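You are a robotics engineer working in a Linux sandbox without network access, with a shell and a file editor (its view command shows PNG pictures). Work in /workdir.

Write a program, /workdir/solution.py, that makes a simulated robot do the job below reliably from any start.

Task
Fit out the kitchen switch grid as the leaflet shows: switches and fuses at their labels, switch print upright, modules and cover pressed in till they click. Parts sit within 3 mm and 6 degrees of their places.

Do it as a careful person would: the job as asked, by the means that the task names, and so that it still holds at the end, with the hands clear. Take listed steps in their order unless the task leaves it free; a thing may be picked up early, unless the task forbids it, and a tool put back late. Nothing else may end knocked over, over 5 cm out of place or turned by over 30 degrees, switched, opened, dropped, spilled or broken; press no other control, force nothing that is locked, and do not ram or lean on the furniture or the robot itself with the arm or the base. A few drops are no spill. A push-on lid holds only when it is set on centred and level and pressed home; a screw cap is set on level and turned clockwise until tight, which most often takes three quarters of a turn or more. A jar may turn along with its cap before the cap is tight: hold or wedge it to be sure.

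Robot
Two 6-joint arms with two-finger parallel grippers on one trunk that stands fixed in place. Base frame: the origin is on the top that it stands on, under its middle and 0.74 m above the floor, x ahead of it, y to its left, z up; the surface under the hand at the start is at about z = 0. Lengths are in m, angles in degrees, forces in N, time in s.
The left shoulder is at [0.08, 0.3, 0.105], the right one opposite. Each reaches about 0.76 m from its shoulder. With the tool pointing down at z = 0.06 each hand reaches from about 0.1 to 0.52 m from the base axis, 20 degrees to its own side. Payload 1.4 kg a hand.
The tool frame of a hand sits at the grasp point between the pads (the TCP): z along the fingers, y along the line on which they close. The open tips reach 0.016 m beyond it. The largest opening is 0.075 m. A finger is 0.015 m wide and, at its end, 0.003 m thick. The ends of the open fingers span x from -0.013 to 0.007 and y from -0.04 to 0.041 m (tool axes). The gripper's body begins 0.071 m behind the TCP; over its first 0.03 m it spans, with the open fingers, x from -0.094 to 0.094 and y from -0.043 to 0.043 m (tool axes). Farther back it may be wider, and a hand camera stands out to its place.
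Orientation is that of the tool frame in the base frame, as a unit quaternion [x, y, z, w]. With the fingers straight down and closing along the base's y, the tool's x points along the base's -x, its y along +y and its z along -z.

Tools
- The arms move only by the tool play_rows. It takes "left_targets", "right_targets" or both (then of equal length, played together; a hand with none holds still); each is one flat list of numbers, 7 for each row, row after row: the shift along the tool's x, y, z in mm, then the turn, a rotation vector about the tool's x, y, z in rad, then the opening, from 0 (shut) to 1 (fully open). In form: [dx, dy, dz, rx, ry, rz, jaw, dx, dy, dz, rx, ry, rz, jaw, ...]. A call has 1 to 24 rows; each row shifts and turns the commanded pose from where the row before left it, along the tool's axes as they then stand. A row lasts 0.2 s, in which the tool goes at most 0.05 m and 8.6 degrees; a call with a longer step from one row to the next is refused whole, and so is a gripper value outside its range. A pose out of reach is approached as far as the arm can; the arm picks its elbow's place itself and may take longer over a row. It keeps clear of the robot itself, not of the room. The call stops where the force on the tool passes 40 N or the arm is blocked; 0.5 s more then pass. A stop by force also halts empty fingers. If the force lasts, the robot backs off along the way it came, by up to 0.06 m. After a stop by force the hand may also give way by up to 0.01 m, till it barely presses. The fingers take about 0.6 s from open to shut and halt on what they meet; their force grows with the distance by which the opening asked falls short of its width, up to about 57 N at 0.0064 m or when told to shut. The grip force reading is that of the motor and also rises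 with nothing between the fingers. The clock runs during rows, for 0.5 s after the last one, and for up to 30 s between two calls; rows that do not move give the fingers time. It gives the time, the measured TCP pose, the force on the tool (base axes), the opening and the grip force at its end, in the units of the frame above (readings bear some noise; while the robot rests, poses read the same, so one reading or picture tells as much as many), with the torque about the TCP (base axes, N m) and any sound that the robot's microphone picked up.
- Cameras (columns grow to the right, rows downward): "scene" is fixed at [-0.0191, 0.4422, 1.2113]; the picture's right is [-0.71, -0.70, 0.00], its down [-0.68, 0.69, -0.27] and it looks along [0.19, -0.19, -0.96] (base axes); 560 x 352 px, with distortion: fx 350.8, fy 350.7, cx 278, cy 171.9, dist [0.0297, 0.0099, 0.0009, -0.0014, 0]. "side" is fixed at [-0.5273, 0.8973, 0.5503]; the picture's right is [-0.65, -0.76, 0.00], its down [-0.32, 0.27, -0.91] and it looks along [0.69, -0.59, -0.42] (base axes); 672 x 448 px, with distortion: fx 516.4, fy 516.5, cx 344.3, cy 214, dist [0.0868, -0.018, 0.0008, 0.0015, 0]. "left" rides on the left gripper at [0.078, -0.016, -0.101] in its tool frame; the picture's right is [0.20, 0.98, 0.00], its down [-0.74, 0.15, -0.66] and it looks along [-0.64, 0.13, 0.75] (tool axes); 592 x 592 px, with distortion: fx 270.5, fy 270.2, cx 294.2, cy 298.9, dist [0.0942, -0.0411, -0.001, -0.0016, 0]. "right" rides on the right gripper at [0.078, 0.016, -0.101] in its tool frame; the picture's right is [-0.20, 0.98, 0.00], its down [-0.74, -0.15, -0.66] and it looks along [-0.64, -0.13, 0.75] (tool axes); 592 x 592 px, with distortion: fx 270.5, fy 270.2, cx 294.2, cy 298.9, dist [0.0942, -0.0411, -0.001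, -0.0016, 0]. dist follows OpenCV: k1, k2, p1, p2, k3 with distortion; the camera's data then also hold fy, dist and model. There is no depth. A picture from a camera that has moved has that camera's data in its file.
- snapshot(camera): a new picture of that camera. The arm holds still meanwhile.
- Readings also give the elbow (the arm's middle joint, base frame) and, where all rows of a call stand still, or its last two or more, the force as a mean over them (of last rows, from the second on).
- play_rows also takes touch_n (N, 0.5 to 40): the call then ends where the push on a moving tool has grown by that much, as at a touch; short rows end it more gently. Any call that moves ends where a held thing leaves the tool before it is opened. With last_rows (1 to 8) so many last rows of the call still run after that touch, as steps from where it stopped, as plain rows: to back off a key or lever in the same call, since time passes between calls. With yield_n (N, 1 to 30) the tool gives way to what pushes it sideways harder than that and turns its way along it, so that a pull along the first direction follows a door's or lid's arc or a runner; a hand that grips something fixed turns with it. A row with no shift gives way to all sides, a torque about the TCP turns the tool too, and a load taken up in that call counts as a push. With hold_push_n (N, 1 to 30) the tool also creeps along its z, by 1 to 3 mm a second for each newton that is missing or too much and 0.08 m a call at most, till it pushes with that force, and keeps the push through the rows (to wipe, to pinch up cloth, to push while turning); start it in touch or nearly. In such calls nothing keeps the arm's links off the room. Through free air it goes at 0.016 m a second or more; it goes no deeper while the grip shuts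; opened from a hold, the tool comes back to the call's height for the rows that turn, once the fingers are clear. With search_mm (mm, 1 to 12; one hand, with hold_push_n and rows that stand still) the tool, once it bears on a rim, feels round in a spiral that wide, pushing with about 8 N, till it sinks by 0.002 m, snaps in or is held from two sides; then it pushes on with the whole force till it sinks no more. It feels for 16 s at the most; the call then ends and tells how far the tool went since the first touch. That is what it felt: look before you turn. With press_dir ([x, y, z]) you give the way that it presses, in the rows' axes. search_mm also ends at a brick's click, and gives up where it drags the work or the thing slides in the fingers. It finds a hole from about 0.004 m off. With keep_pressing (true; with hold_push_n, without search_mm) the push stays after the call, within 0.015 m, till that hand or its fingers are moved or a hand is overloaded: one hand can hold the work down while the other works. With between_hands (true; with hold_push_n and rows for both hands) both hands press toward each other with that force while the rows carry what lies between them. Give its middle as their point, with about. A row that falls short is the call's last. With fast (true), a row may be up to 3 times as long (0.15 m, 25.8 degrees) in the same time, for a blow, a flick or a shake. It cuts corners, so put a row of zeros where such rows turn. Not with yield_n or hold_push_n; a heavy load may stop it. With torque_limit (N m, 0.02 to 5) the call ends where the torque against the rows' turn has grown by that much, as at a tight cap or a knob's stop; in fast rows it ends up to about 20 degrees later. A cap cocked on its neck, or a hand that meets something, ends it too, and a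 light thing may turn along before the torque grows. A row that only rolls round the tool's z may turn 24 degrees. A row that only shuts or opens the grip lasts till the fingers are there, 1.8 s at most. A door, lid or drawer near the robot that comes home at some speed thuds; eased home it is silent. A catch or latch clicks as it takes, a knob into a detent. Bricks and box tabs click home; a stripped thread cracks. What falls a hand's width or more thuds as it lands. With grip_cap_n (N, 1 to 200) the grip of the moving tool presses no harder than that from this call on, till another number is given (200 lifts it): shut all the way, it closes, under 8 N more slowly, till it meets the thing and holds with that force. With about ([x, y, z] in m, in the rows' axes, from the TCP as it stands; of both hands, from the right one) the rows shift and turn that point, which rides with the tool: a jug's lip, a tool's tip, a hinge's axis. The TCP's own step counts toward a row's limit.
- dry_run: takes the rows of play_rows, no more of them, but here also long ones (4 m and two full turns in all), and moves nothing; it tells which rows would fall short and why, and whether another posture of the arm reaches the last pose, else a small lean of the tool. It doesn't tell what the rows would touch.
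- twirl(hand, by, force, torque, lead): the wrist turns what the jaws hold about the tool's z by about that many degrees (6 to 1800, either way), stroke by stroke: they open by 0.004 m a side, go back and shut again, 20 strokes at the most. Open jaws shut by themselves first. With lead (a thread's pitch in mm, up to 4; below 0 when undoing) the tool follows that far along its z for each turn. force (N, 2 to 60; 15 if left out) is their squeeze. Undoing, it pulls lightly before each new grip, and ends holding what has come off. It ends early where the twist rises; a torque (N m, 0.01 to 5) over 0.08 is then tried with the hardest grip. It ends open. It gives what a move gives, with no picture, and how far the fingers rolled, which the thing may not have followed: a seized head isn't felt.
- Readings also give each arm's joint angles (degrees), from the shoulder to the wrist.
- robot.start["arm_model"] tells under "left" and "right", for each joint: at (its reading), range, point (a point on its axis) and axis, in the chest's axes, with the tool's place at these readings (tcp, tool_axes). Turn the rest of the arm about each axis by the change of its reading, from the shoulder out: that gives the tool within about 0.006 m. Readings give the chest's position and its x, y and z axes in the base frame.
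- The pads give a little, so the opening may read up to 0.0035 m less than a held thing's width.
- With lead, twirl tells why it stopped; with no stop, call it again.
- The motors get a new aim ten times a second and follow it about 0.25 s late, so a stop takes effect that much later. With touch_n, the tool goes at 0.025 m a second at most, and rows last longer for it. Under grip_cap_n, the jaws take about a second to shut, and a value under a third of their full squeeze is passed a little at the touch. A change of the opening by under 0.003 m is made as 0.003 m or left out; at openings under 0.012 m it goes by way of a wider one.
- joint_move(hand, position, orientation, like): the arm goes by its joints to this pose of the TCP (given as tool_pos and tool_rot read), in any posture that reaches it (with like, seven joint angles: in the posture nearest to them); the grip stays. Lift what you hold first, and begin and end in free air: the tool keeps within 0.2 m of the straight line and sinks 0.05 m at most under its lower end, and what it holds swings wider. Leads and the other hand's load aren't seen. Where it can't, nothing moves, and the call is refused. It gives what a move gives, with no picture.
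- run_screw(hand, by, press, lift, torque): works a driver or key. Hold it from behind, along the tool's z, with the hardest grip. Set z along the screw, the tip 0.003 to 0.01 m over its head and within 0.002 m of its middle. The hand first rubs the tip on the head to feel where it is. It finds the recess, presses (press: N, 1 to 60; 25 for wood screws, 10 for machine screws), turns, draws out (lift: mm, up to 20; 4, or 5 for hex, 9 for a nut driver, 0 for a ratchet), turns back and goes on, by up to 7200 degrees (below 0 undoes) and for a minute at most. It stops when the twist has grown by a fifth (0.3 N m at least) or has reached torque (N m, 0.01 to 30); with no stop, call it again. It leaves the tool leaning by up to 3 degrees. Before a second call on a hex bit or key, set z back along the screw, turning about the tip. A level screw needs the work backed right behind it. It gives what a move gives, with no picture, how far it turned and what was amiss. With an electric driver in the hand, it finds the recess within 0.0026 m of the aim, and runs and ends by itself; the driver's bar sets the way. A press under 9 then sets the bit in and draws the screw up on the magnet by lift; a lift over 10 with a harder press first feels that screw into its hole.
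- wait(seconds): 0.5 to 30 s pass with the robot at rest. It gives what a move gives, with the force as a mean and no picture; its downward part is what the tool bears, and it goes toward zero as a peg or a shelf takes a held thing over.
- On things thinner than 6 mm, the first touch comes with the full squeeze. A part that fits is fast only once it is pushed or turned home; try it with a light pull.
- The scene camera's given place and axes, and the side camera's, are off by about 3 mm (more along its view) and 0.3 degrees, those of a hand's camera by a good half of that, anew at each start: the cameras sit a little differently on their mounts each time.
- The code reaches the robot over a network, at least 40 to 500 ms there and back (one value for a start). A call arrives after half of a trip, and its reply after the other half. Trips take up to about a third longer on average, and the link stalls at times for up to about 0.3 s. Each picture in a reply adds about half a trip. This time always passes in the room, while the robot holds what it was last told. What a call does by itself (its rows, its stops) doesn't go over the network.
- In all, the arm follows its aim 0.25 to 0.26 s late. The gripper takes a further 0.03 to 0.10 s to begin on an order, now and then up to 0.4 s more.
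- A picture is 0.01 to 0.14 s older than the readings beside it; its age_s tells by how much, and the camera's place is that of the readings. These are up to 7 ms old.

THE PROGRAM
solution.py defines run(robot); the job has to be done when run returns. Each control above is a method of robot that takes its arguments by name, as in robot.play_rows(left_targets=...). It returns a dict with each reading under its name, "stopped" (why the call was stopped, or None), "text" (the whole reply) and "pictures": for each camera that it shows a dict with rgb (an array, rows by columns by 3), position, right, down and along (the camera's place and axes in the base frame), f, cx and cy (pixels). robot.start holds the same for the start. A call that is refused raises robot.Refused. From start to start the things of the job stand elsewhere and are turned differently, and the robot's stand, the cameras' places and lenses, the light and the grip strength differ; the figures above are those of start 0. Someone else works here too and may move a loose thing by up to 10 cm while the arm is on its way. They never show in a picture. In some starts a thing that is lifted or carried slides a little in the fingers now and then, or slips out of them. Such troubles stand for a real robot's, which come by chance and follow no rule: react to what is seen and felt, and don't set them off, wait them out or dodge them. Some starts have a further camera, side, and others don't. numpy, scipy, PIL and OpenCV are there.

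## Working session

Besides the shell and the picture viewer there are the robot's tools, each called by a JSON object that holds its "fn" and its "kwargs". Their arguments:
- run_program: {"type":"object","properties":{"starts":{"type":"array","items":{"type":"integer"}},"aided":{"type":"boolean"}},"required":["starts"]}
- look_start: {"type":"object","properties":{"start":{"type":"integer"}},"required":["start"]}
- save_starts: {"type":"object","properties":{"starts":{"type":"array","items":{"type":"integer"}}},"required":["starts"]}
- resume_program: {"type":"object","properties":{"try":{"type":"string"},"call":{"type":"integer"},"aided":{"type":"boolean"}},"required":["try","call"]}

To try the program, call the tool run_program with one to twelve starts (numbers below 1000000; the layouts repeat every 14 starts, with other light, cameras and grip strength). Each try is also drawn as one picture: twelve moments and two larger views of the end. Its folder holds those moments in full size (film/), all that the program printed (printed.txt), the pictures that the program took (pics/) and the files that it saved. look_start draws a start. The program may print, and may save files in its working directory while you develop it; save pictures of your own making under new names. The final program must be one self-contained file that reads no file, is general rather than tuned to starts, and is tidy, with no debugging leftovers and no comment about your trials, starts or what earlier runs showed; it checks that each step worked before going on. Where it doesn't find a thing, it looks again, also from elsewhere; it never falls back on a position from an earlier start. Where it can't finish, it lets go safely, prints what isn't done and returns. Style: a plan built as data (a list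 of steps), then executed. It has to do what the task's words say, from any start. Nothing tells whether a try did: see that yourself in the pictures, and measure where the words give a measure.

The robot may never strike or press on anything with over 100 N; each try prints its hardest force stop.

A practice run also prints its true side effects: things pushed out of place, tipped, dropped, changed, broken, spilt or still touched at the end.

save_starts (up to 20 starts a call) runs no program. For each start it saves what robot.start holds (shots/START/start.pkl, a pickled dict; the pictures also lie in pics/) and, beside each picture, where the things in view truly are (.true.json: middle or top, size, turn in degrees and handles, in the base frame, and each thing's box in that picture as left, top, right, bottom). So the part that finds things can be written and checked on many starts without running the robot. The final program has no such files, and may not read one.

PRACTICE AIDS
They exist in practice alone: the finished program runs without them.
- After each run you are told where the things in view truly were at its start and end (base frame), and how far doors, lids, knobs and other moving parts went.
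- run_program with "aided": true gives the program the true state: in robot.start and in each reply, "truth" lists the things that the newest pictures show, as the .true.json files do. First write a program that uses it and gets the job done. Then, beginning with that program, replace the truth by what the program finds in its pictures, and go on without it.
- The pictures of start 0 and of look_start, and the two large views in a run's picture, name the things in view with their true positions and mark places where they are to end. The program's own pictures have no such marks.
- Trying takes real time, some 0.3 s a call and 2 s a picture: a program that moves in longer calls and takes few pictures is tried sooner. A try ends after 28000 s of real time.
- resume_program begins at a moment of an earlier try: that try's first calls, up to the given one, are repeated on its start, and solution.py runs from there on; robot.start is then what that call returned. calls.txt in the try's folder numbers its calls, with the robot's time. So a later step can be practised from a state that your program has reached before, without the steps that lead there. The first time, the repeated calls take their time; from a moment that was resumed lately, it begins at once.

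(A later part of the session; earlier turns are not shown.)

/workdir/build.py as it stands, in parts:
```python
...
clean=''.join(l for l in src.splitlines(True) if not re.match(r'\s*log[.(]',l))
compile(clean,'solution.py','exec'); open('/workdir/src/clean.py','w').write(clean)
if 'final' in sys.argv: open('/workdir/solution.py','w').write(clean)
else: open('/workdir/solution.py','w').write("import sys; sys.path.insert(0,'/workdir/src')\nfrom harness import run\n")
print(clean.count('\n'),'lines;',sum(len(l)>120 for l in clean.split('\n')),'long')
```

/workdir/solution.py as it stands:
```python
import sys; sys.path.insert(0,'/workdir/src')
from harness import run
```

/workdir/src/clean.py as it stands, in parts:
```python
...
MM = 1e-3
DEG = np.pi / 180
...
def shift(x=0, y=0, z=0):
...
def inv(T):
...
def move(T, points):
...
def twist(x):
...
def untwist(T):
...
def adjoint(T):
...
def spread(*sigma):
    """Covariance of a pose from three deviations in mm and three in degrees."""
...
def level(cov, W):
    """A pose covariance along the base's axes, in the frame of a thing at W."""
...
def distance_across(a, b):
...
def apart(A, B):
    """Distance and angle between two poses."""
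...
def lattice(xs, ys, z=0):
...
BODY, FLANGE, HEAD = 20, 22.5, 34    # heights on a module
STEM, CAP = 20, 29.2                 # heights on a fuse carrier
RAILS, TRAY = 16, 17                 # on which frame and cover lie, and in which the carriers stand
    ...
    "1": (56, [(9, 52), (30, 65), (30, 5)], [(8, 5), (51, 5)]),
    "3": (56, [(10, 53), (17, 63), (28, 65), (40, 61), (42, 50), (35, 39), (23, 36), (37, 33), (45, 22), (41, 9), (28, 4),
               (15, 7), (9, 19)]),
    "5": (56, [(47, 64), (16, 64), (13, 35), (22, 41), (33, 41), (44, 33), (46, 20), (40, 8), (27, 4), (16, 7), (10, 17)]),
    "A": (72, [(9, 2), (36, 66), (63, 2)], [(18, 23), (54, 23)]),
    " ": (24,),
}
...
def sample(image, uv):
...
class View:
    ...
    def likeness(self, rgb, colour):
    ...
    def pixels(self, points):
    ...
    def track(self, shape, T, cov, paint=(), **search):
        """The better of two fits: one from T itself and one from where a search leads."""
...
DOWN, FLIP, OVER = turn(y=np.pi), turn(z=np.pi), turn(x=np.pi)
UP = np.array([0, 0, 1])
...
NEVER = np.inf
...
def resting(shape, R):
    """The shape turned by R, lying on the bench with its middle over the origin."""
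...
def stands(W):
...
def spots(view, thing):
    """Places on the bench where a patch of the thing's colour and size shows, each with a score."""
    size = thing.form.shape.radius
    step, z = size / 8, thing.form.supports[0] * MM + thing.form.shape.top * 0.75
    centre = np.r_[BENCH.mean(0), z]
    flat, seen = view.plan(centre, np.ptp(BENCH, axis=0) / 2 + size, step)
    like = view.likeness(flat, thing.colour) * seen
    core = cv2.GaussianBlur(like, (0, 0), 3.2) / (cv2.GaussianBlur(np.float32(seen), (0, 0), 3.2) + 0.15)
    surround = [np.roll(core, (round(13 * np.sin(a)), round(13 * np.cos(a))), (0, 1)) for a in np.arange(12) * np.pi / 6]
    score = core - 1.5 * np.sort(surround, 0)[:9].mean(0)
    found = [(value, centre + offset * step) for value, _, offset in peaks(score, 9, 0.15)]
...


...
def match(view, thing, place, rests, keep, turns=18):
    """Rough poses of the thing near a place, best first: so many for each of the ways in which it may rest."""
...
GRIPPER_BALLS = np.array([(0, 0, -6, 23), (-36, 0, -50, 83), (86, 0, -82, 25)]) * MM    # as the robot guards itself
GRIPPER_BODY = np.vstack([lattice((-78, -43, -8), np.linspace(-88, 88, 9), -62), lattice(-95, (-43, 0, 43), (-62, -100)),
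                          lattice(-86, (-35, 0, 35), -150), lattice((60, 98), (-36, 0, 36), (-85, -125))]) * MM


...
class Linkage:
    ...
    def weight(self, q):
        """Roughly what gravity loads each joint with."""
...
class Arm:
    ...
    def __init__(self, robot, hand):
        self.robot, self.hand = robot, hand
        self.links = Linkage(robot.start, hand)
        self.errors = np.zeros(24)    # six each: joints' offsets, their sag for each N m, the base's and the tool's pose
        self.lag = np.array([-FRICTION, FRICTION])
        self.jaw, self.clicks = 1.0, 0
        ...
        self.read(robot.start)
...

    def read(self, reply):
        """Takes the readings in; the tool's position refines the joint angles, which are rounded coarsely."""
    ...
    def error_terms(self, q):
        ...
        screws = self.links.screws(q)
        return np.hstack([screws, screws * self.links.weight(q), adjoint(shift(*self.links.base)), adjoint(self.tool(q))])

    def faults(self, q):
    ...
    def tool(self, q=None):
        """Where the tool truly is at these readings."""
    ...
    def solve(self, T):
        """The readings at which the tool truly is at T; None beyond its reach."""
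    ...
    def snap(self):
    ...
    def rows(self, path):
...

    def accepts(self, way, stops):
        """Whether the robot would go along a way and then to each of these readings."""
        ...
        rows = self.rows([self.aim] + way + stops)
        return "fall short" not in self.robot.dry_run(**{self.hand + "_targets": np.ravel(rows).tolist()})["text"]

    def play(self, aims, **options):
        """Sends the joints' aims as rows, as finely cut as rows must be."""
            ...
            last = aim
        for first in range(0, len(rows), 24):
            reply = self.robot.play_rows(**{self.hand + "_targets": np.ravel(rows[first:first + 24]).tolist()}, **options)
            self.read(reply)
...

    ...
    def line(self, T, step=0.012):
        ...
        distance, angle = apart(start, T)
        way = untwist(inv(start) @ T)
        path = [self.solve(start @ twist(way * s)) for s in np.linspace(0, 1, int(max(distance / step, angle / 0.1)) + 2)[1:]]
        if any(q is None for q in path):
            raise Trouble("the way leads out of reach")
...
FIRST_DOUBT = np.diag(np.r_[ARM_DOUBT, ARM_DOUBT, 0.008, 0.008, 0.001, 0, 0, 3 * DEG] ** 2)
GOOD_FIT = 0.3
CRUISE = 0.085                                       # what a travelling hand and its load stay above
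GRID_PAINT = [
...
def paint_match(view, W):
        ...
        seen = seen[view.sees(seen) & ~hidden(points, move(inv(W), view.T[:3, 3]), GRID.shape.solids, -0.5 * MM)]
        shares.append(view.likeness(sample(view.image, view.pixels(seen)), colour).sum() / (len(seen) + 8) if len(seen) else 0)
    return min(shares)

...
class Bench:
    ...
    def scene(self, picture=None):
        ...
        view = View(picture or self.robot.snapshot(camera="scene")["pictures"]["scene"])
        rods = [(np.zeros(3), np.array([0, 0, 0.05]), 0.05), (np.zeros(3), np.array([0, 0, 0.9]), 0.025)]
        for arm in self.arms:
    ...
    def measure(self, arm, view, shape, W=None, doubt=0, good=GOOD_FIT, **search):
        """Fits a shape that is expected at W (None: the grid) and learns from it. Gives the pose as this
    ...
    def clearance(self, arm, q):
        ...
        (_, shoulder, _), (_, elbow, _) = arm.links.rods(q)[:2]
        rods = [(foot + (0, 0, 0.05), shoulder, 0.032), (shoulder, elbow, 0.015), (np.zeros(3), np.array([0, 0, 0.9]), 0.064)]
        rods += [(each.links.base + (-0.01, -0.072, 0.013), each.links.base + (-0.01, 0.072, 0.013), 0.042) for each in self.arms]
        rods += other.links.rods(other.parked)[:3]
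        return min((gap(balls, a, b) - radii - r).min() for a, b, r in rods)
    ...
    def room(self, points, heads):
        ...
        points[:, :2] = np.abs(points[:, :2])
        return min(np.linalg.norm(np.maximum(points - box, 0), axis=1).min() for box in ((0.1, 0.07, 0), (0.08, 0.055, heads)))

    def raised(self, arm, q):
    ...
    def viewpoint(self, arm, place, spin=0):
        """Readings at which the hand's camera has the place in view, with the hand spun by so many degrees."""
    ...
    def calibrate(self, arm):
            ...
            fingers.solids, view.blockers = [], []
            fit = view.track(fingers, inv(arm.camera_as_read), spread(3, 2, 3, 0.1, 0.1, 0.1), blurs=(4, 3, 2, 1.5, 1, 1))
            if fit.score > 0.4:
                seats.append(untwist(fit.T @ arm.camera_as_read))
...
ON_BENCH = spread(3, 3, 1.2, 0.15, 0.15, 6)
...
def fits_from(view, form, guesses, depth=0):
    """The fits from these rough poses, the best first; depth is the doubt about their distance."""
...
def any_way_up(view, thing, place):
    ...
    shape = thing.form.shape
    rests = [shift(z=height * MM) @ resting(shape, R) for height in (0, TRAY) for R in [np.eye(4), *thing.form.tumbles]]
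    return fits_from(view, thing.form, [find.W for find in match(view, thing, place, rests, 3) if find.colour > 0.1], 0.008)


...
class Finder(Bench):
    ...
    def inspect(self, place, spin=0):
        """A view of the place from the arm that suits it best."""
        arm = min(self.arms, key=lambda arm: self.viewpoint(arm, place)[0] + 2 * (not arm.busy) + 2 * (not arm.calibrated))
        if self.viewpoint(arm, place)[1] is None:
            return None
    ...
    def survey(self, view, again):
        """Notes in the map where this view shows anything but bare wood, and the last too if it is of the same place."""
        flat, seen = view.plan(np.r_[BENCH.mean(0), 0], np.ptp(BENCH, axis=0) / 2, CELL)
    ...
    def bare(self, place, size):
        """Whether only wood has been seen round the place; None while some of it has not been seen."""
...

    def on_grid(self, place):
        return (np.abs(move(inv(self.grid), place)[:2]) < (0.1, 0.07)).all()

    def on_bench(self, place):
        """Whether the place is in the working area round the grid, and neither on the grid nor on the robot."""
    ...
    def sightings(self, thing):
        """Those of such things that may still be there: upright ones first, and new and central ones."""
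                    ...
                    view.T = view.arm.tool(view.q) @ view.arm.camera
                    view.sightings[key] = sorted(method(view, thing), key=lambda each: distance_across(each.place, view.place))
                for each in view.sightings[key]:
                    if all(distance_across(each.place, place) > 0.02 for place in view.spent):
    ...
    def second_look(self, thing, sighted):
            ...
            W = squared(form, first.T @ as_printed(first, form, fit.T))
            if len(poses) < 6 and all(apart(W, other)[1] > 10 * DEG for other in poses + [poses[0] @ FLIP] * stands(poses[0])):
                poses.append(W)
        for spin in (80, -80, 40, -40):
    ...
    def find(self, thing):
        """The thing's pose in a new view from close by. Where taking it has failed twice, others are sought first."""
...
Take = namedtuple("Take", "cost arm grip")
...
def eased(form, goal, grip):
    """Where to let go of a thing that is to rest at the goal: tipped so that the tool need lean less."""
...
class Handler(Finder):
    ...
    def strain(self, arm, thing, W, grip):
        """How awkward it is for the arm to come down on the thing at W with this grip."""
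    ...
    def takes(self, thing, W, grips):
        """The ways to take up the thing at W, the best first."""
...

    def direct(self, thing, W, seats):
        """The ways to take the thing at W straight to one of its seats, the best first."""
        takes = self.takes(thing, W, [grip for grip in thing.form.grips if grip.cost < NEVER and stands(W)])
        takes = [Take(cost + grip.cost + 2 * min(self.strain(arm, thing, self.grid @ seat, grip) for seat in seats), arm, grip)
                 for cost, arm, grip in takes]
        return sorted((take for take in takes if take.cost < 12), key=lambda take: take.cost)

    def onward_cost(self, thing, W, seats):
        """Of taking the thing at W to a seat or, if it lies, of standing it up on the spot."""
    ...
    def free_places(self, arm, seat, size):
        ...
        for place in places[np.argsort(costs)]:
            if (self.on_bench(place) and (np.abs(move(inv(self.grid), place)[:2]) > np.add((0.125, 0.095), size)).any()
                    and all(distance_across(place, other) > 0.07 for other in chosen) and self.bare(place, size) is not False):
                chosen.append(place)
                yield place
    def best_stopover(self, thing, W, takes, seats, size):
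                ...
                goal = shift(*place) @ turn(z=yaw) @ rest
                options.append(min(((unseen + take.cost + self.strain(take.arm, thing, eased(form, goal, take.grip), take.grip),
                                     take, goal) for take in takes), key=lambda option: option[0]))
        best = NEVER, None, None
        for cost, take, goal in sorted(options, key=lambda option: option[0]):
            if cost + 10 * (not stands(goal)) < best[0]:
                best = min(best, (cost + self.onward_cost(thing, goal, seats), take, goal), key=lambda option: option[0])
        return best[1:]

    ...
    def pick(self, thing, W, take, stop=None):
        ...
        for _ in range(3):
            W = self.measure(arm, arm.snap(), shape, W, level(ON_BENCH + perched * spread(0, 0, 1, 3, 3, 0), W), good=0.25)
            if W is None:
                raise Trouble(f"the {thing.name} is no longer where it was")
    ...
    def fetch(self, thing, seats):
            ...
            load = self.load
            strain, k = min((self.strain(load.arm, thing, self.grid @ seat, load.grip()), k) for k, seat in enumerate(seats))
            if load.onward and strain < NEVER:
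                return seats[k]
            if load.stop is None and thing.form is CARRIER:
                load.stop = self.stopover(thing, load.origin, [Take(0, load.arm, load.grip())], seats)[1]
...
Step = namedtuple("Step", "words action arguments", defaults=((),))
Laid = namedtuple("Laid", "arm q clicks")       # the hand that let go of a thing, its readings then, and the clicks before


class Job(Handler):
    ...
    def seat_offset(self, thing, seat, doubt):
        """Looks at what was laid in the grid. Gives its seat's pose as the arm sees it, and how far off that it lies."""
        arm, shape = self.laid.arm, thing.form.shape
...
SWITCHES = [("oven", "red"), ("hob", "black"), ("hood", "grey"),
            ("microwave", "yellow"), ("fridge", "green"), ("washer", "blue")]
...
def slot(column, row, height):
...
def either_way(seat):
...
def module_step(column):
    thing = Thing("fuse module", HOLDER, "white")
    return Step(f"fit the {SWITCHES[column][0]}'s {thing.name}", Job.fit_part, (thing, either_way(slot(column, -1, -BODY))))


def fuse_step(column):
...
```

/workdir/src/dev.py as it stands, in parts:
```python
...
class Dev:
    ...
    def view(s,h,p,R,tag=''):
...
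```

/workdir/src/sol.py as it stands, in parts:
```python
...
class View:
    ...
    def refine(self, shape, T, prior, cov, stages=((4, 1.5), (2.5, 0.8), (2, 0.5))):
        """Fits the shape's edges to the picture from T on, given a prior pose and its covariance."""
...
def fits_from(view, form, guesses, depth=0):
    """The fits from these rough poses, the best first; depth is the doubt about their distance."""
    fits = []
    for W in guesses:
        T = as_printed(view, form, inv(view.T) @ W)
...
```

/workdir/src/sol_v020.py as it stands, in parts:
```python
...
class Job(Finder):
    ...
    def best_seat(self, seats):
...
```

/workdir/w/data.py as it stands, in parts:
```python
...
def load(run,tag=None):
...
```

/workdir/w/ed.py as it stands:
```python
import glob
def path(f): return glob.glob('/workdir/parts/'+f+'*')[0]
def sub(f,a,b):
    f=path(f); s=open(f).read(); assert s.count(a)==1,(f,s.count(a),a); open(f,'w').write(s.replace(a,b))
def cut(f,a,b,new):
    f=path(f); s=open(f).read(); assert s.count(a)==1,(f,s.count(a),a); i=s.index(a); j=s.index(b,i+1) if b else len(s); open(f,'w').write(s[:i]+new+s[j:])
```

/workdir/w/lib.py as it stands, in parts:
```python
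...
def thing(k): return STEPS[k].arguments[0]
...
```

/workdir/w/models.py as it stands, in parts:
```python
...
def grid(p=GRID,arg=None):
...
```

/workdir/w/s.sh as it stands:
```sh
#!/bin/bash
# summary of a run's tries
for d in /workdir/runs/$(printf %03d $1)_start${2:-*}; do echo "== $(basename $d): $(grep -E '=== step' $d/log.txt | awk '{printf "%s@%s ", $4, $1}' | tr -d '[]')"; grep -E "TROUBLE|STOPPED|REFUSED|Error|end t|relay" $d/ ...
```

```bash
cd /workdir/w && cat > e2.py <<'EOF'
from ed import *
sub('20','''    "3": (56, [(10, 53), (17, 63), (28, 65), (40, 61), (42, 50), (35, 39), (23, 36), (37, 33), (45, 22), (41, 9), (28, 4),
               (15, 7), (9, 19)]),
    "5": (56, [(47, 64), (16, 64), (13, 35), (22, 41), (33, 41), (44, 33), (46, 20), (40, 8), (27, 4), (16, 7), (10, 17)]),
''','''    "3": (56, [(10, 53), (17, 63), (28, 65), (40, 61), (42, 50), (35, 39), (23, 36), (37, 33), (45, 22), (41, 9),
               (28, 4), (15, 7), (9, 19)]),
    "5": (56, [(47, 64), (16, 64), (13, 35), (22, 41), (33, 41), (44, 33), (46, 20), (40, 8), (27, 4), (16, 7),
               (10, 17)]),
''')
sub('40','''    surround = [np.roll(core, (round(13 * np.sin(a)), round(13 * np.cos(a))), (0, 1)) for a in np.arange(12) * np.pi / 6]
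''','''    angles = np.arange(12) * np.pi / 6
    surround = [np.roll(core, (round(13 * np.sin(a)), round(13 * np.cos(a))), (0, 1)) for a in angles]
''')
sub('50','''GRIPPER_BODY = np.vstack([lattice((-78, -43, -8), np.linspace(-88, 88, 9), -62), lattice(-95, (-43, 0, 43), (-62, -100)),
                          lattice(-86, (-35, 0, 35), -150), lattice((60, 98), (-36, 0, 36), (-85, -125))]) * MM
''','''GRIPPER_BODY = np.vstack([lattice((-78, -43, -8), np.linspace(-88, 88, 9), -62), lattice(-86, (-35, 0, 35), -150),
                          lattice(-95, (-43, 0, 43), (-62, -100)), lattice((60, 98), (-36, 0, 36), (-85, -125))]) * MM
''')
sub('50','''        self.errors = np.zeros(24)    # six each: joints' offsets, their sag for each N m, the base's and the tool's pose
''','''        self.errors = np.zeros(24)    # six each: joints' offsets, their sag a N m, the base's and the tool's pose
''')
sub('50','''        return np.hstack([screws, screws * self.links.weight(q), adjoint(shift(*self.links.base)), adjoint(self.tool(q))])
''','''        sag = screws * self.links.weight(q)
        return np.hstack([screws, sag, adjoint(shift(*self.links.base)), adjoint(self.tool(q))])
''')
sub('50','''        return "fall short" not in self.robot.dry_run(**{self.hand + "_targets": np.ravel(rows).tolist()})["text"]
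''','''        return "fall short" not in self.robot.dry_run(**self.targets(rows))["text"]
''')
sub('50','''    def accepts(self, way, stops):''','''    def targets(self, rows):
        return {self.hand + "_targets": np.ravel(rows).tolist()}

    def accepts(self, way, stops):''')
sub('50','''    def play(self, aims, **options):''','''    def play(self, aims):''')
sub('50','''self.robot.play_rows(**{self.hand + "_targets": np.ravel(rows[first:first + 24]).tolist()}, **options)''','''self.robot.play_rows(**self.targets(rows[first:first + 24]))''')
sub('50','''        way = untwist(inv(start) @ T)
        path = [self.solve(start @ twist(way * s)) for s in np.linspace(0, 1, int(max(distance / step, angle / 0.1)) + 2)[1:]]
''','''        way, count = untwist(inv(start) @ T), int(max(distance / step, angle / 0.1)) + 1
        path = [self.solve(start @ twist(way * s)) for s in np.linspace(0, 1, count + 1)[1:]]
''')
sub('60','''        shares.append(view.likeness(sample(view.image, view.pixels(seen)), colour).sum() / (len(seen) + 8) if len(seen) else 0)
''','''        likeness = view.likeness(sample(view.image, view.pixels(seen)), colour).sum() if len(seen) else 0
        shares.append(likeness / (len(seen) + 8))
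''')
sub('60','''        rods = [(foot + (0, 0, 0.05), shoulder, 0.032), (shoulder, elbow, 0.015), (np.zeros(3), np.array([0, 0, 0.9]), 0.064)]
        rods += [(each.links.base + (-0.01, -0.072, 0.013), each.links.base + (-0.01, 0.072, 0.013), 0.042) for each in self.arms]
''','''        rods = [(foot + (0, 0, 0.05), shoulder, 0.032), (shoulder, elbow, 0.015), (0 * UP, 0.9 * UP, 0.064)]
        rods += [(*each.links.base + [(-0.01, -0.072, 0.013), (-0.01, 0.072, 0.013)], 0.042) for each in self.arms]
''')
sub('60','''[(np.zeros(3), np.array([0, 0, 0.05]), 0.05), (np.zeros(3), np.array([0, 0, 0.9]), 0.025)]''','''[(0 * UP, 0.05 * UP, 0.05), (0 * UP, 0.9 * UP, 0.025)]''')
sub('60','''        return min(np.linalg.norm(np.maximum(points - box, 0), axis=1).min() for box in ((0.1, 0.07, 0), (0.08, 0.055, heads)))
''','''        boxes = (0.1, 0.07, 0), (0.08, 0.055, heads)
        return min(np.linalg.norm(np.maximum(points - box, 0), axis=1).min() for box in boxes)
''')
sub('60','''            fit = view.track(fingers, inv(arm.camera_as_read), spread(3, 2, 3, 0.1, 0.1, 0.1), blurs=(4, 3, 2, 1.5, 1, 1))
''','''            fit = view.track(fingers, inv(arm.camera_as_read), CAMERA_DOUBT, blurs=(4, 3, 2, 1.5, 1, 1))
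''')
sub('60','''GOOD_FIT = 0.3
''','''CAMERA_DOUBT = spread(3, 2, 3, 0.1, 0.1, 0.1)        # of its seat on the hand
GOOD_FIT = 0.3
''')
sub('65','''    return fits_from(view, thing.form, [find.W for find in match(view, thing, place, rests, 3) if find.colour > 0.1], 0.008)
''','''    guesses = [find.W for find in match(view, thing, place, rests, 3) if find.colour > 0.1]
    return fits_from(view, thing.form, guesses, 0.008)
''')
sub('65','''    rests = [shift(z=height * MM) @ resting(shape, R) for height in (0, TRAY) for R in [np.eye(4), *thing.form.tumbles]]
''','''    rests = [shift(z=z * MM) @ resting(shape, R) for z in (0, TRAY) for R in [np.eye(4), *thing.form.tumbles]]
''')
sub('65','''        arm = min(self.arms, key=lambda arm: self.viewpoint(arm, place)[0] + 2 * (not arm.busy) + 2 * (not arm.calibrated))
''','''        arm = min(self.arms, key=lambda arm: self.viewpoint(arm, place)[0] - 2 * (arm.busy + arm.calibrated))
''')
sub('65','''        """Notes in the map where this view shows anything but bare wood, and the last too if it is of the same place."""''',
'''        """Notes in the map where this view shows anything but wood, and the last too if it is of the same place."""''')
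sub('65','''                    view.sightings[key] = sorted(method(view, thing), key=lambda each: distance_across(each.place, view.place))
''','''                    found = method(view, thing)
                    view.sightings[key] = sorted(found, key=lambda each: distance_across(each.place, view.place))
''')
sub('65','''            if len(poses) < 6 and all(apart(W, other)[1] > 10 * DEG for other in poses + [poses[0] @ FLIP] * stands(poses[0])):
''','''            others = poses + [poses[0] @ FLIP] * stands(poses[0])
            if len(poses) < 6 and all(apart(W, other)[1] > 10 * DEG for other in others):
''')
cut('70','''        takes = [Take(cost + grip.cost + 2 * min(''','''        return sorted((take for take in takes if take.cost < 12)''','''        takes = [Take(cost + grip.cost + 2 * self.best_seat(arm, thing, seats, grip)[0], arm, grip)
                 for cost, arm, grip in takes]
''')
sub('70','''    def direct(self, thing, W, seats):''','''    def best_seat(self, arm, thing, seats, grip):
        """The least strain of bringing the thing to one of these seats, and that seat."""
        strains = [self.strain(arm, thing, self.grid @ seat, grip) for seat in seats]
        return min(strains), seats[np.argmin(strains)]

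    def direct(self, thing, W, seats):''')
sub('70','''            strain, k = min((self.strain(load.arm, thing, self.grid @ seat, load.grip()), k) for k, seat in enumerate(seats))
            if load.onward and strain < NEVER:
                return seats[k]
''','''            strain, seat = self.best_seat(load.arm, thing, seats, load.grip())
            if load.onward and strain < NEVER:
                return seat
''')
sub('70','''            if (self.on_bench(place) and (np.abs(move(inv(self.grid), place)[:2]) > np.add((0.125, 0.095), size)).any()
                    and all(distance_across(place, other) > 0.07 for other in chosen) and self.bare(place, size) is not False):
''','''            if (self.on_bench(place) and not self.on_grid(place, 0.025 + size) and self.bare(place, size) is not False
                    and all(distance_across(place, other) > 0.07 for other in chosen)):
''')
sub('65','''    def on_grid(self, place):
        return (np.abs(move(inv(self.grid), place)[:2]) < (0.1, 0.07)).all()
''','''    def on_grid(self, place, margin=0):
        return (np.abs(move(inv(self.grid), place)[:2]) - margin < (0.1, 0.07)).all()
''')
sub('70','''                options.append(min(((unseen + take.cost + self.strain(take.arm, thing, eased(form, goal, take.grip), take.grip),
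                                     take, goal) for take in takes), key=lambda option: option[0]))
''','''                costs = [cost + self.strain(arm, thing, eased(form, goal, grip), grip) for cost, arm, grip in takes]
                options.append((unseen + min(costs), takes[np.argmin(costs)], goal))
''')
sub('70','''                best = min(best, (cost + self.onward_cost(thing, goal, seats), take, goal), key=lambda option: option[0])
''','''                cost += self.onward_cost(thing, goal, seats)
                best = (cost, take, goal) if cost < best[0] else best
''')
sub('70','''            W = self.measure(arm, arm.snap(), shape, W, level(ON_BENCH + perched * spread(0, 0, 1, 3, 3, 0), W), good=0.25)
''','''            doubt = level(ON_BENCH + perched * spread(0, 0, 1, 3, 3, 0), W)
            W = self.measure(arm, arm.snap(), shape, W, doubt, good=0.25)
''')
sub('80','''Laid = namedtuple("Laid", "arm q clicks")       # the hand that let go of a thing, its readings then, and the clicks before
''','''Laid = namedtuple("Laid", "arm q clicks")       # the hand that let go of a thing, its readings then, its clicks before
''')
sub('80','''        """Looks at what was laid in the grid. Gives its seat's pose as the arm sees it, and how far off that it lies."""''',
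'''        """Looks at what was laid in the grid. Gives its seat's pose as the arm sees it, and how far off it lies."""''')
sub('80','''    return Step(f"fit the {SWITCHES[column][0]}'s {thing.name}", Job.fit_part, (thing, either_way(slot(column, -1, -BODY))))
''','''    seats = either_way(slot(column, -1, -BODY))
    return Step(f"fit the {SWITCHES[column][0]}'s {thing.name}", Job.fit_part, (thing, seats))
''')
sub('80','''    return Step(f"fit the {SWITCHES[column][0]}'s {thing.name}", Job.fit_part,
                (thing, either_way(slot(column, -1, HEAD - BODY - STEM))))
''','''    seats = either_way(slot(column, -1, HEAD - BODY - STEM))
    return Step(f"fit the {SWITCHES[column][0]}'s {thing.name}", Job.fit_part, (thing, seats))
''')
EOF
python e2.py && cd .. && python build.py && awk 'length>120 {print FILENAME":"FNR": "length": "$0}' src/clean.py; python - <<'EOF'
import ast,re,collections
src=open('/workdir/src/clean.py').read(); t=ast.parse(src)
names=set()
for n in ast.walk(t):
    if isinstance(n,(ast.FunctionDef,ast.ClassDef)): names.add(n.name)
    if isinstance(n,ast.Name) and isinstance(n.ctx,ast.Store): names.add(n.id)
    if isinstance(n,ast.Attribute) and isinstance(n.ctx,ast.Store): names.add(n.attr)
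    if isinstance(n,ast.alias): names.add(n.asname or n.name)
print([n for n in names if len(re.findall(r'\b'+re.escape(n)+r'\b',src))<2])
for f in ast.walk(t):
    if isinstance(f,ast.FunctionDef):
        st={n.id for n in ast.walk(f) if isinstance(n,ast.Name) and isinstance(n.ctx,ast.Store)}|{a.arg for a in f.args.args}
        ld={n.id for n in ast.walk(f) if isinstance(n,ast.Name) and isinstance(n.ctx,ast.Load)}
        u=st-ld-{'_','self'}
        if u: print(f.name,u)
EOF
```

```text
2054 lines; 1 long
src/clean.py:1307: 122:         fits.append(view.refine(form.shape, T, T, doubt) if form.tumbles else view.track(form.shape, T, doubt, tries=100))
['run']
```

```bash
cd /workdir/w && cat > e3.py <<'EOF'
from ed import *
sub('65','''        fits.append(view.refine(form.shape, T, T, doubt) if form.tumbles else view.track(form.shape, T, doubt, tries=100))
''','''        small = bool(form.tumbles)
        fits.append(view.refine(form.shape, T, T, doubt) if small else view.track(form.shape, T, doubt, tries=100))
''')
sub('65','''    fits = []
    for W in guesses:''','''    fits, small = [], bool(form.tumbles)
    for W in guesses:''')
sub('65','''        small = bool(form.tumbles)
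        fits.append''','''        fits.append''')
EOF
python e3.py && cd .. && python build.py && echo '{}' > cfg.json
```

```text
2054 lines; 0 long
```

{"fn": "run_program", "kwargs": {"starts": [116,117,118,119,120,121]}}

```text
start 116: the program ran to its end; ended at 1512 s after 803 calls; force stops 0; side effects: none; picture: runs/035_start116/film.png
truly, at the start (base frame, m): thirteen amp fuse carrier middle [0.185, -0.646, 0.023], turned -147.0 degrees; three amp fuse carrier middle [0.114, -0.622, 0.023], turned -147.0 degrees; three amp fuse carrier middle [0.223, -0.621, 0.023], turned -147.0 degrees; thirteen amp fuse carrier middle [0.192, -0.572, 0.023], turned -147.0 degrees; five amp fuse carrier middle [0.153, -0.597, 0.023], turned -147.0 degrees; thirteen amp fuse carrier middle [0.146, -0.671, 0.023], turned -147.0 degrees; locking frame middle [0.407, 0.097, 0.018], turned -92.0 degrees; oven switch module middle [0.279, 0.056, 0.019], turned -93.0 degrees; hob switch module middle [0.12, -0.055, 0.019], turned -124.0 degrees; hood switch module middle [0.275, 0.124, 0.019], turned -89.0 degrees; microwave switch module middle [0.194, 0.115, 0.019], turned -74.0 degrees; fridge switch module middle [0.216, 0.0, 0.019], turned -72.0 degrees; washer switch module middle [0.407, -0.089, 0.019], turned -118.0 degrees; fuse module middle [0.143, -0.353, 0.017], turned -79.0 degrees; fuse module middle [0.107, -0.436, 0.017], turned -63.0 degrees; fuse module middle [0.085, -0.496, 0.017], turned -118.0 degrees
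truly, at the end (base frame, m): thirteen amp fuse carrier middle [0.231, -0.265, 0.053], turned -90.0 degrees; three amp fuse carrier middle [0.231, -0.187, 0.053], turned 90.0 degrees; three amp fuse carrier middle [0.231, -0.161, 0.053], turned 90.0 degrees; thirteen amp fuse carrier middle [0.231, -0.135, 0.053], turned 90.0 degrees; five amp fuse carrier middle [0.231, -0.239, 0.053], turned -90.0 degrees; thirteen amp fuse carrier middle [0.231, -0.213, 0.053], turned -90.0 degrees; locking frame middle [0.266, -0.2, 0.049], turned -90.0 degrees; oven switch module middle [0.299, -0.135, 0.044], turned -90.0 degrees; hob switch module middle [0.299, -0.161, 0.043], turned -90.0 degrees; hood switch module middle [0.299, -0.187, 0.043], turned -90.0 degrees; microwave switch module middle [0.299, -0.213, 0.043], turned -90.0 degrees; fridge switch module middle [0.299, -0.239, 0.043], turned -90.0 degrees; washer switch module middle [0.299, -0.265, 0.043], turned -90.0 degrees; fuse module middle [0.231, -0.135, 0.041], turned -90.0 degrees; fuse module middle [0.231, -0.239, 0.041], turned -90.0 degrees; fuse module middle [0.231, -0.265, 0.041], turned -90.0 degrees
Could not yet fit the hob's fuse module: the fuse module is no longer where it was
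The grid is fitted out.

start 117: the program ran to its end; ended at 1168 s after 729 calls; force stops 0; side effects: none; picture: runs/035_start117/film.png
truly, at the start (base frame, m): thirteen amp fuse carrier middle [0.169, -0.147, 0.023], turned 159.0 degrees; three amp fuse carrier middle [0.147, -0.076, 0.023], turned 159.0 degrees; three amp fuse carrier middle [0.212, -0.164, 0.023], turned 159.0 degrees; thirteen amp fuse carrier middle [0.233, -0.11, 0.023], turned 159.0 degrees; five amp fuse carrier middle [0.19, -0.093, 0.023], turned 159.0 degrees; thirteen amp fuse carrier middle [0.126, -0.13, 0.023], turned 159.0 degrees; locking frame middle [0.417, 0.592, 0.018], turned -90.0 degrees; oven switch module middle [0.27, 0.532, 0.019], turned -93.0 degrees; hob switch module middle [0.134, 0.482, 0.019], turned -65.0 degrees; hood switch module middle [0.271, 0.596, 0.019], turned -115.0 degrees; microwave switch module middle [0.181, 0.607, 0.019], turned -108.0 degrees; fridge switch module middle [0.166, 0.548, 0.019], turned -128.0 degrees; washer switch module middle [0.289, 0.47, 0.019], turned -103.0 degrees; fuse module middle [0.156, 0.123, 0.017], turned -97.0 degrees; fuse module middle [0.07, 0.092, 0.017], turned -94.0 degrees; fuse module middle [0.148, 0.001, 0.017], turned -107.0 degrees
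truly, at the end (base frame, m): thirteen amp fuse carrier middle [0.231, 0.235, 0.053], turned 89.0 degrees; three amp fuse carrier middle [0.231, 0.313, 0.054], turned 91.0 degrees; three amp fuse carrier middle [0.231, 0.339, 0.053], turned -89.0 degrees; thirteen amp fuse carrier middle [0.231, 0.365, 0.053], turned -89.0 degrees; five amp fuse carrier middle [0.231, 0.261, 0.054], turned -90.0 degrees; thirteen amp fuse carrier middle [0.231, 0.287, 0.053], turned 90.0 degrees; locking frame middle [0.265, 0.3, 0.049], turned -90.0 degrees; oven switch module middle [0.299, 0.365, 0.043], turned -90.0 degrees; hob switch module middle [0.299, 0.339, 0.043], turned -90.0 degrees; hood switch module middle [0.299, 0.313, 0.043], turned -90.0 degrees; microwave switch module middle [0.299, 0.287, 0.043], turned -90.0 degrees; fridge switch module middle [0.299, 0.261, 0.044], turned -90.0 degrees; washer switch module middle [0.299, 0.235, 0.043], turned -90.0 degrees; fuse module middle [0.231, 0.313, 0.041], turned -90.0 degrees; fuse module middle [0.231, 0.287, 0.041], turned 90.0 degrees; fuse module middle [0.231, 0.235, 0.041], turned -90.0 degrees
The grid is fitted out.

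start 118: the program ran to its end; ended at 1410 s after 828 calls; force stops 0; side effects: none; picture: runs/035_start118/film.png
truly, at the start (base frame, m): thirteen amp fuse carrier middle [0.201, -0.642, 0.023], turned -175.0 degrees; three amp fuse carrier middle [0.15, -0.589, 0.023], turned -175.0 degrees; three amp fuse carrier middle [0.246, -0.638, 0.023], turned -175.0 degrees; thirteen amp fuse carrier middle [0.241, -0.58, 0.023], turned -175.0 degrees; five amp fuse carrier middle [0.195, -0.584, 0.023], turned -175.0 degrees; thirteen amp fuse carrier middle [0.155, -0.646, 0.023], turned -175.0 degrees; locking frame middle [0.425, 0.053, 0.018], turned -87.0 degrees; oven switch module middle [0.302, 0.054, 0.019], turned -92.0 degrees; hob switch module middle [0.123, -0.085, 0.019], turned -114.0 degrees; hood switch module middle [0.258, 0.158, 0.019], turned -79.0 degrees; microwave switch module middle [0.19, 0.096, 0.019], turned -87.0 degrees; fridge switch module middle [0.121, 0.062, 0.019], turned -68.0 degrees; washer switch module middle [0.288, -0.008, 0.019], turned -120.0 degrees; fuse module middle [0.149, -0.356, 0.017], turned -111.0 degrees; fuse module middle [0.138, -0.434, 0.017], turned -96.0 degrees; fuse module middle [0.134, -0.492, 0.017], turned -99.0 degrees
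truly, at the end (base frame, m): thirteen amp fuse carrier middle [0.231, -0.265, 0.053], turned -90.0 degrees; three amp fuse carrier middle [0.231, -0.187, 0.053], turned 90.0 degrees; three amp fuse carrier middle [0.231, -0.161, 0.053], turned -90.0 degrees; thirteen amp fuse carrier middle [0.231, -0.135, 0.053], turned -90.0 degrees; five amp fuse carrier middle [0.231, -0.239, 0.053], turned -89.0 degrees; thirteen amp fuse carrier middle [0.231, -0.213, 0.053], turned -90.0 degrees; locking frame middle [0.265, -0.2, 0.049], turned -90.0 degrees; oven switch module middle [0.299, -0.135, 0.043], turned -90.0 degrees; hob switch module middle [0.299, -0.161, 0.043], turned -90.0 degrees; hood switch module middle [0.299, -0.187, 0.043], turned -90.0 degrees; microwave switch module middle [0.299, -0.213, 0.043], turned -90.0 degrees; fridge switch module middle [0.299, -0.239, 0.043], turned -90.0 degrees; washer switch module middle [0.299, -0.265, 0.043], turned -90.0 degrees; fuse module middle [0.231, -0.161, 0.041], turned 90.0 degrees; fuse module middle [0.231, -0.265, 0.041], turned 90.0 degrees; fuse module middle [0.231, -0.213, 0.041], turned 90.0 degrees
Could not yet fit the hood's fuse module: the fuse module is no longer where it was
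Could not yet fit the hood's fuse module: stopped in row 7 (right hand): the held thing left the tool; the commanded pose is now the measured one
Could not yet fit the hood's fuse module: the fuse module has slid in the fingers
Could not yet press the cover on: the cover has slid in the fingers
The grid is fitted out.

start 119: the program ran to its end; ended at 1608 s after 906 calls; force stops 0; side effects: none; picture: runs/035_start119/film.png
truly, at the start (base frame, m): thirteen amp fuse carrier middle [0.218, -0.159, 0.023], turned 176.0 degrees; three amp fuse carrier middle [0.176, -0.098, 0.023], turned 176.0 degrees; three amp fuse carrier middle [0.264, -0.162, 0.023], turned 176.0 degrees; thirteen amp fuse carrier middle [0.267, -0.104, 0.023], turned 176.0 degrees; five amp fuse carrier middle [0.222, -0.101, 0.023], turned 176.0 degrees; thirteen amp fuse carrier middle [0.172, -0.156, 0.023], turned 176.0 degrees; locking frame middle [0.434, 0.518, 0.018], turned -89.0 degrees; oven switch module middle [0.302, 0.555, 0.019], turned -83.0 degrees; hob switch module middle [0.135, 0.487, 0.019], turned -76.0 degrees; hood switch module middle [0.3, 0.653, 0.019], turned -99.0 degrees; microwave switch module middle [0.231, 0.604, 0.019], turned -94.0 degrees; fridge switch module middle [0.217, 0.505, 0.019], turned -78.0 degrees; washer switch module middle [0.296, 0.478, 0.019], turned -111.0 degrees; fuse module middle [0.129, 0.199, 0.017], turned -90.0 degrees; fuse module middle [0.071, 0.082, 0.017], turned -88.0 degrees; fuse module middle [0.16, 0.072, 0.017], turned -128.0 degrees
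truly, at the end (base frame, m): thirteen amp fuse carrier middle [0.231, 0.235, 0.053], turned 90.0 degrees; three amp fuse carrier middle [0.231, 0.313, 0.053], turned -90.0 degrees; three amp fuse carrier middle [0.231, 0.339, 0.053], turned 90.0 degrees; thirteen amp fuse carrier middle [0.231, 0.365, 0.053], turned -89.0 degrees; five amp fuse carrier middle [0.231, 0.261, 0.053], turned -90.0 degrees; thirteen amp fuse carrier middle [0.231, 0.287, 0.053], turned 90.0 degrees; locking frame middle [0.266, 0.3, 0.049], turned 90.0 degrees; oven switch module middle [0.299, 0.365, 0.043], turned -89.0 degrees; hob switch module middle [0.299, 0.339, 0.044], turned -90.0 degrees; hood switch module middle [0.299, 0.313, 0.043], turned -90.0 degrees; microwave switch module middle [0.299, 0.287, 0.043], turned -90.0 degrees; fridge switch module middle [0.299, 0.261, 0.044], turned -90.0 degrees; washer switch module middle [0.299, 0.235, 0.043], turned -90.0 degrees; fuse module middle [0.231, 0.365, 0.041], turned -89.0 degrees; fuse module middle [0.231, 0.261, 0.041], turned -90.0 degrees; fuse module middle [0.231, 0.287, 0.041], turned -90.0 degrees
Could not yet fit the hood switch: the hood switch is no longer where it was
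Could not yet fit the washer switch: stopped in row 6 (left hand): the held thing left the tool; the commanded pose is now the measured one
The grid is fitted out.

start 120: the program ran to its end; ended at 1169 s after 773 calls; force stops 0; side effects: none; picture: runs/035_start120/film.png
truly, at the start (base frame, m): thirteen amp fuse carrier middle [0.242, -0.665, 0.023], turned -178.0 degrees; three amp fuse carrier middle [0.194, -0.609, 0.023], turned -178.0 degrees; three amp fuse carrier middle [0.288, -0.663, 0.023], turned -178.0 degrees; thirteen amp fuse carrier middle [0.286, -0.605, 0.023], turned -178.0 degrees; five amp fuse carrier middle [0.24, -0.607, 0.023], turned -178.0 degrees; thirteen amp fuse carrier middle [0.196, -0.667, 0.023], turned -178.0 degrees; locking frame middle [0.486, 0.081, 0.018], turned -77.0 degrees; oven switch module middle [0.305, 0.044, 0.019], turned -72.0 degrees; hob switch module middle [0.161, -0.044, 0.019], turned -65.0 degrees; hood switch module middle [0.273, 0.131, 0.019], turned -100.0 degrees; microwave switch module middle [0.092, -0.024, 0.019], turned -40.0 degrees; fridge switch module middle [0.147, 0.047, 0.019], turned -85.0 degrees; washer switch module middle [0.295, -0.021, 0.019], turned -78.0 degrees; fuse module middle [0.144, -0.388, 0.017], turned -74.0 degrees; fuse module middle [0.124, -0.461, 0.017], turned -86.0 degrees; fuse module middle [0.185, -0.537, 0.017], turned -98.0 degrees
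truly, at the end (base frame, m): thirteen amp fuse carrier middle [0.231, -0.265, 0.054], turned -90.0 degrees; three amp fuse carrier middle [0.231, -0.187, 0.053], turned -90.0 degrees; three amp fuse carrier middle [0.231, -0.161, 0.053], turned -90.0 degrees; thirteen amp fuse carrier middle [0.231, -0.135, 0.053], turned -90.0 degrees; five amp fuse carrier middle [0.231, -0.239, 0.053], turned -91.0 degrees; thirteen amp fuse carrier middle [0.231, -0.213, 0.053], turned -90.0 degrees; locking frame middle [0.265, -0.2, 0.049], turned 90.0 degrees; oven switch module middle [0.299, -0.135, 0.043], turned -90.0 degrees; hob switch module middle [0.299, -0.161, 0.043], turned -90.0 degrees; hood switch module middle [0.299, -0.187, 0.043], turned -90.0 degrees; microwave switch module middle [0.299, -0.213, 0.043], turned -90.0 degrees; fridge switch module middle [0.299, -0.239, 0.043], turned -90.0 degrees; washer switch module middle [0.299, -0.265, 0.043], turned -90.0 degrees; fuse module middle [0.231, -0.213, 0.041], turned 90.0 degrees; fuse module middle [0.231, -0.187, 0.041], turned 90.0 degrees; fuse module middle [0.231, -0.239, 0.041], turned 90.0 degrees
The grid is fitted out.

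start 121: the program ran to its end; ended at 1492 s after 960 calls; force stops 0; side effects: none; picture: runs/035_start121/film.png
truly, at the start (base frame, m): thirteen amp fuse carrier middle [0.244, -0.275, 0.023], turned 175.0 degrees; three amp fuse carrier middle [0.203, -0.213, 0.023], turned 175.0 degrees; three amp fuse carrier middle [0.289, -0.279, 0.023], turned 175.0 degrees; thirteen amp fuse carrier middle [0.295, -0.222, 0.023], turned 175.0 degrees; five amp fuse carrier middle [0.249, -0.217, 0.023], turned 175.0 degrees; thirteen amp fuse carrier middle [0.198, -0.271, 0.023], turned 175.0 degrees; locking frame middle [0.427, 0.422, 0.018], turned -83.0 degrees; oven switch module middle [0.292, 0.45, 0.019], turned -87.0 degrees; hob switch module middle [0.213, 0.384, 0.019], turned -67.0 degrees; hood switch module middle [0.28, 0.523, 0.019], turned -102.0 degrees; microwave switch module middle [0.159, 0.53, 0.019], turned -92.0 degrees; fridge switch module middle [0.143, 0.419, 0.019], turned -86.0 degrees; washer switch module middle [0.281, 0.365, 0.019], turned -70.0 degrees; fuse module middle [0.128, 0.115, 0.017], turned -99.0 degrees; fuse module middle [0.148, 0.009, 0.017], turned -58.0 degrees; fuse module middle [0.201, -0.111, 0.017], turned -101.0 degrees
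truly, at the end (base frame, m): thirteen amp fuse carrier middle [0.231, 0.135, 0.053], turned 90.0 degrees; three amp fuse carrier middle [0.231, 0.213, 0.053], turned -90.0 degrees; three amp fuse carrier middle [0.231, 0.239, 0.053], turned -90.0 degrees; thirteen amp fuse carrier middle [0.231, 0.265, 0.053], turned -90.0 degrees; five amp fuse carrier middle [0.231, 0.161, 0.053], turned -90.0 degrees; thirteen amp fuse carrier middle [0.231, 0.187, 0.053], turned 90.0 degrees; locking frame middle [0.265, 0.199, 0.049], turned -90.0 degrees; oven switch module middle [0.299, 0.265, 0.044], turned -90.0 degrees; hob switch module middle [0.299, 0.239, 0.044], turned -90.0 degrees; hood switch module middle [0.299, 0.213, 0.043], turned -90.0 degrees; microwave switch module middle [0.299, 0.187, 0.044], turned -90.0 degrees; fridge switch module middle [0.299, 0.161, 0.044], turned -90.0 degrees; washer switch module middle [0.299, 0.135, 0.043], turned -90.0 degrees; fuse module middle [0.231, 0.135, 0.041], turned -89.0 degrees; fuse module middle [0.231, 0.161, 0.041], turned -89.0 degrees; fuse module middle [0.231, 0.213, 0.041], turned -89.0 degrees
Could not yet press the cover on: the cover has slid in the fingers
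The grid is fitted out.
```

```bash
cd /workdir && cat cfg.json && w/s.sh 35 '*' 10 && ls runs/035_start121 runs/035_start121/film | head -60
```

```text
{}
== 035_start116: 0@0 1@16 2@45 3@85 4@123 5@155 6@185 7@215 8@344 9@353 10@386 11@421 12@455 8@486 13@514 14@550 15@580 16@616 17@653 18@683 19@715 20@751 
[295] relay 16.6679 ('right', -30, np.float64(0.04449919795398116), array([ 0.34, -0.38,  0.  ]), array([0., 0., 1.]))
[351] TROUBLE the fuse module is no longer where it was
[803] end t 1511.8 real 2682 cpu 184
== 035_start117: 0@0 1@16 2@41 3@73 4@103 5@129 6@182 7@223 8@255 9@284 10@312 11@391 12@417 13@450 14@479 15@520 16@549 17@583 18@617 19@651 20@689 
[331] relay 3.8671 ('left', -10, 0.0234, array([0.26, 0.1 , 0.  ]), array([0., 0., 1.]))
[729] end t 1168.2 real 2181 cpu 149
== 035_start118: 0@0 1@16 2@45 3@79 4@116 5@147 6@179 7@204 8@233 9@331 10@342 11@377 12@422 9@463 9@483 9@511 13@557 14@588 15@623 16@653 17@681 18@711 19@743 20@778 20@804 
[271] relay 8.0172 ('right', -20, np.float64(0.02643661026955157), array([ 0.24, -0.02,  0.  ]), array([0., 0., 1.]))
[340] TROUBLE the fuse module is no longer where it was
[481] STOPPED stopped in row 7 (right hand): the held thing left the tool; the commanded pose is now the measured one
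[481] TROUBLE stopped in row 7 (right hand): the held thing left the tool; the commanded pose is now the measured one
[494] relay 3.0609 ('right', -50, 0.0344, array([ 0.32, -0.4 ,  0.  ]), array([0., 0., 1.]))
[508] TROUBLE the fuse module has slid in the fingers
[801] TROUBLE the cover has slid in the fingers
[828] end t 1410.3 real 2567 cpu 267
== 035_start119: 0@0 1@16 2@51 3@85 3@93 4@121 5@148 6@178 6@195 7@289 8@393 9@422 10@463 11@508 12@582 13@613 14@640 15@678 16@712 17@745 18@774 19@819 20@853 
[91] TROUBLE the hood switch is no longer where it was
[193] STOPPED stopped in row 6 (left hand): the held thing left the tool; the commanded pose is now the measured one
[193] TROUBLE stopped in row 6 (left hand): the held thing left the tool; the commanded pose is now the measured one
[203] relay 13.7542 ('left', 80, 0.038200000000000005, array([0.18, 0.54, 0.01]), array([0.99, 0.  , 0.1 ]))
[237] relay 3.1344 ('left', 60, 0.0344, array([0.26, 0.5 , 0.  ]), array([0., 0., 1.]))
[335] relay 2.4647 ('left', -10, 0.0234, array([0.28, 0.12, 0.  ]), array([0., 0., 1.]))
[532] relay 4.7452 ('left', -10, 0.0234, array([0.26, 0.1 , 0.  ]), array([0., 0., 1.]))
[906] end t 1608.4 real 2931 cpu 342
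== 035_start120: 0@0 1@16 2@47 3@75 4@104 5@173 6@207 7@235 8@266 9@317 10@351 11@387 12@420 13@452 14@481 15@522 16@552 17@580 18@613 19@650 20@723 
[125] relay 10.3127 ('right', -40, 0.0344, array([ 0.34, -0.38,  0.  ]), array([0., 0., 1.]))
[653] relay 2.4436 ('right', 20, 0.024, array([ 0.24, -0.48,  0.  ]), array([0., 0., 1.]))
[656] relay 2.4436 ('right', 20, 0.024, array([ 0.24, -0.44,  0.  ]), array([0., 0., 1.]))
[773] end t 1168.5 real 2185 cpu 160
== 035_start121: 0@0 1@16 2@54 3@80 4@125 5@163 6@200 7@231 8@257 9@286 10@316 11@363 12@391 13@446 14@544 15@641 16@705 17@786 18@820 19@888 20@923 20@937 
[451] relay 2.6509 ('right', 0, 0.016, array([0.24, 0.02, 0.  ]), array([0., 0., 1.]))
[551] relay 0.6591 ('right', 0, 0.031, array([ 0.2 , -0.04,  0.  ]), array([0., 0., 1.]))
[647] relay 0.6509 ('right', 0, 0.031, array([0.24, 0.02, 0.  ]), array([0., 0., 1.]))
[722] relay 0.9031 ('right', -10, 0.016, array([0.16, 0.02, 0.  ]), array([0., 0., 1.]))
[833] relay 0.6509 ('right', 0, 0.016, array([0.24, 0.02, 0.  ]), array([0., 0., 1.]))
[935] TROUBLE the cover has slid in the fingers
[960] end t 1492.1 real 2754 cpu 231
runs/035_start121:
calls.txt
ck00_0.pkl
ck01_16.pkl
ck02_54.pkl
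ck03_80.pkl
ck04_125.pkl
ck05_163.pkl
ck06_200.pkl
ck07_231.pkl
ck08_257.pkl
ck09_286.pkl
ck10_316.pkl
ck11_363.pkl
ck12_391.pkl
ck13_446.pkl
ck14_544.pkl
ck15_641.pkl
ck16_705.pkl
ck17_786.pkl
ck18_820.pkl
ck19_888.pkl
ck20_923.pkl
ck20_937.pkl
film
film.png
log.pkl
log.txt
pics
printed.txt
solution.py

runs/035_start121/film:
00_0s.png
01_59s.png
02_98s.png
03_160s.png
04_226s.png
05_358s.png
06_494s.png
07_717s.png
08_846s.png
09_1044s.png
10_1224s.png
11_1492s.png
```

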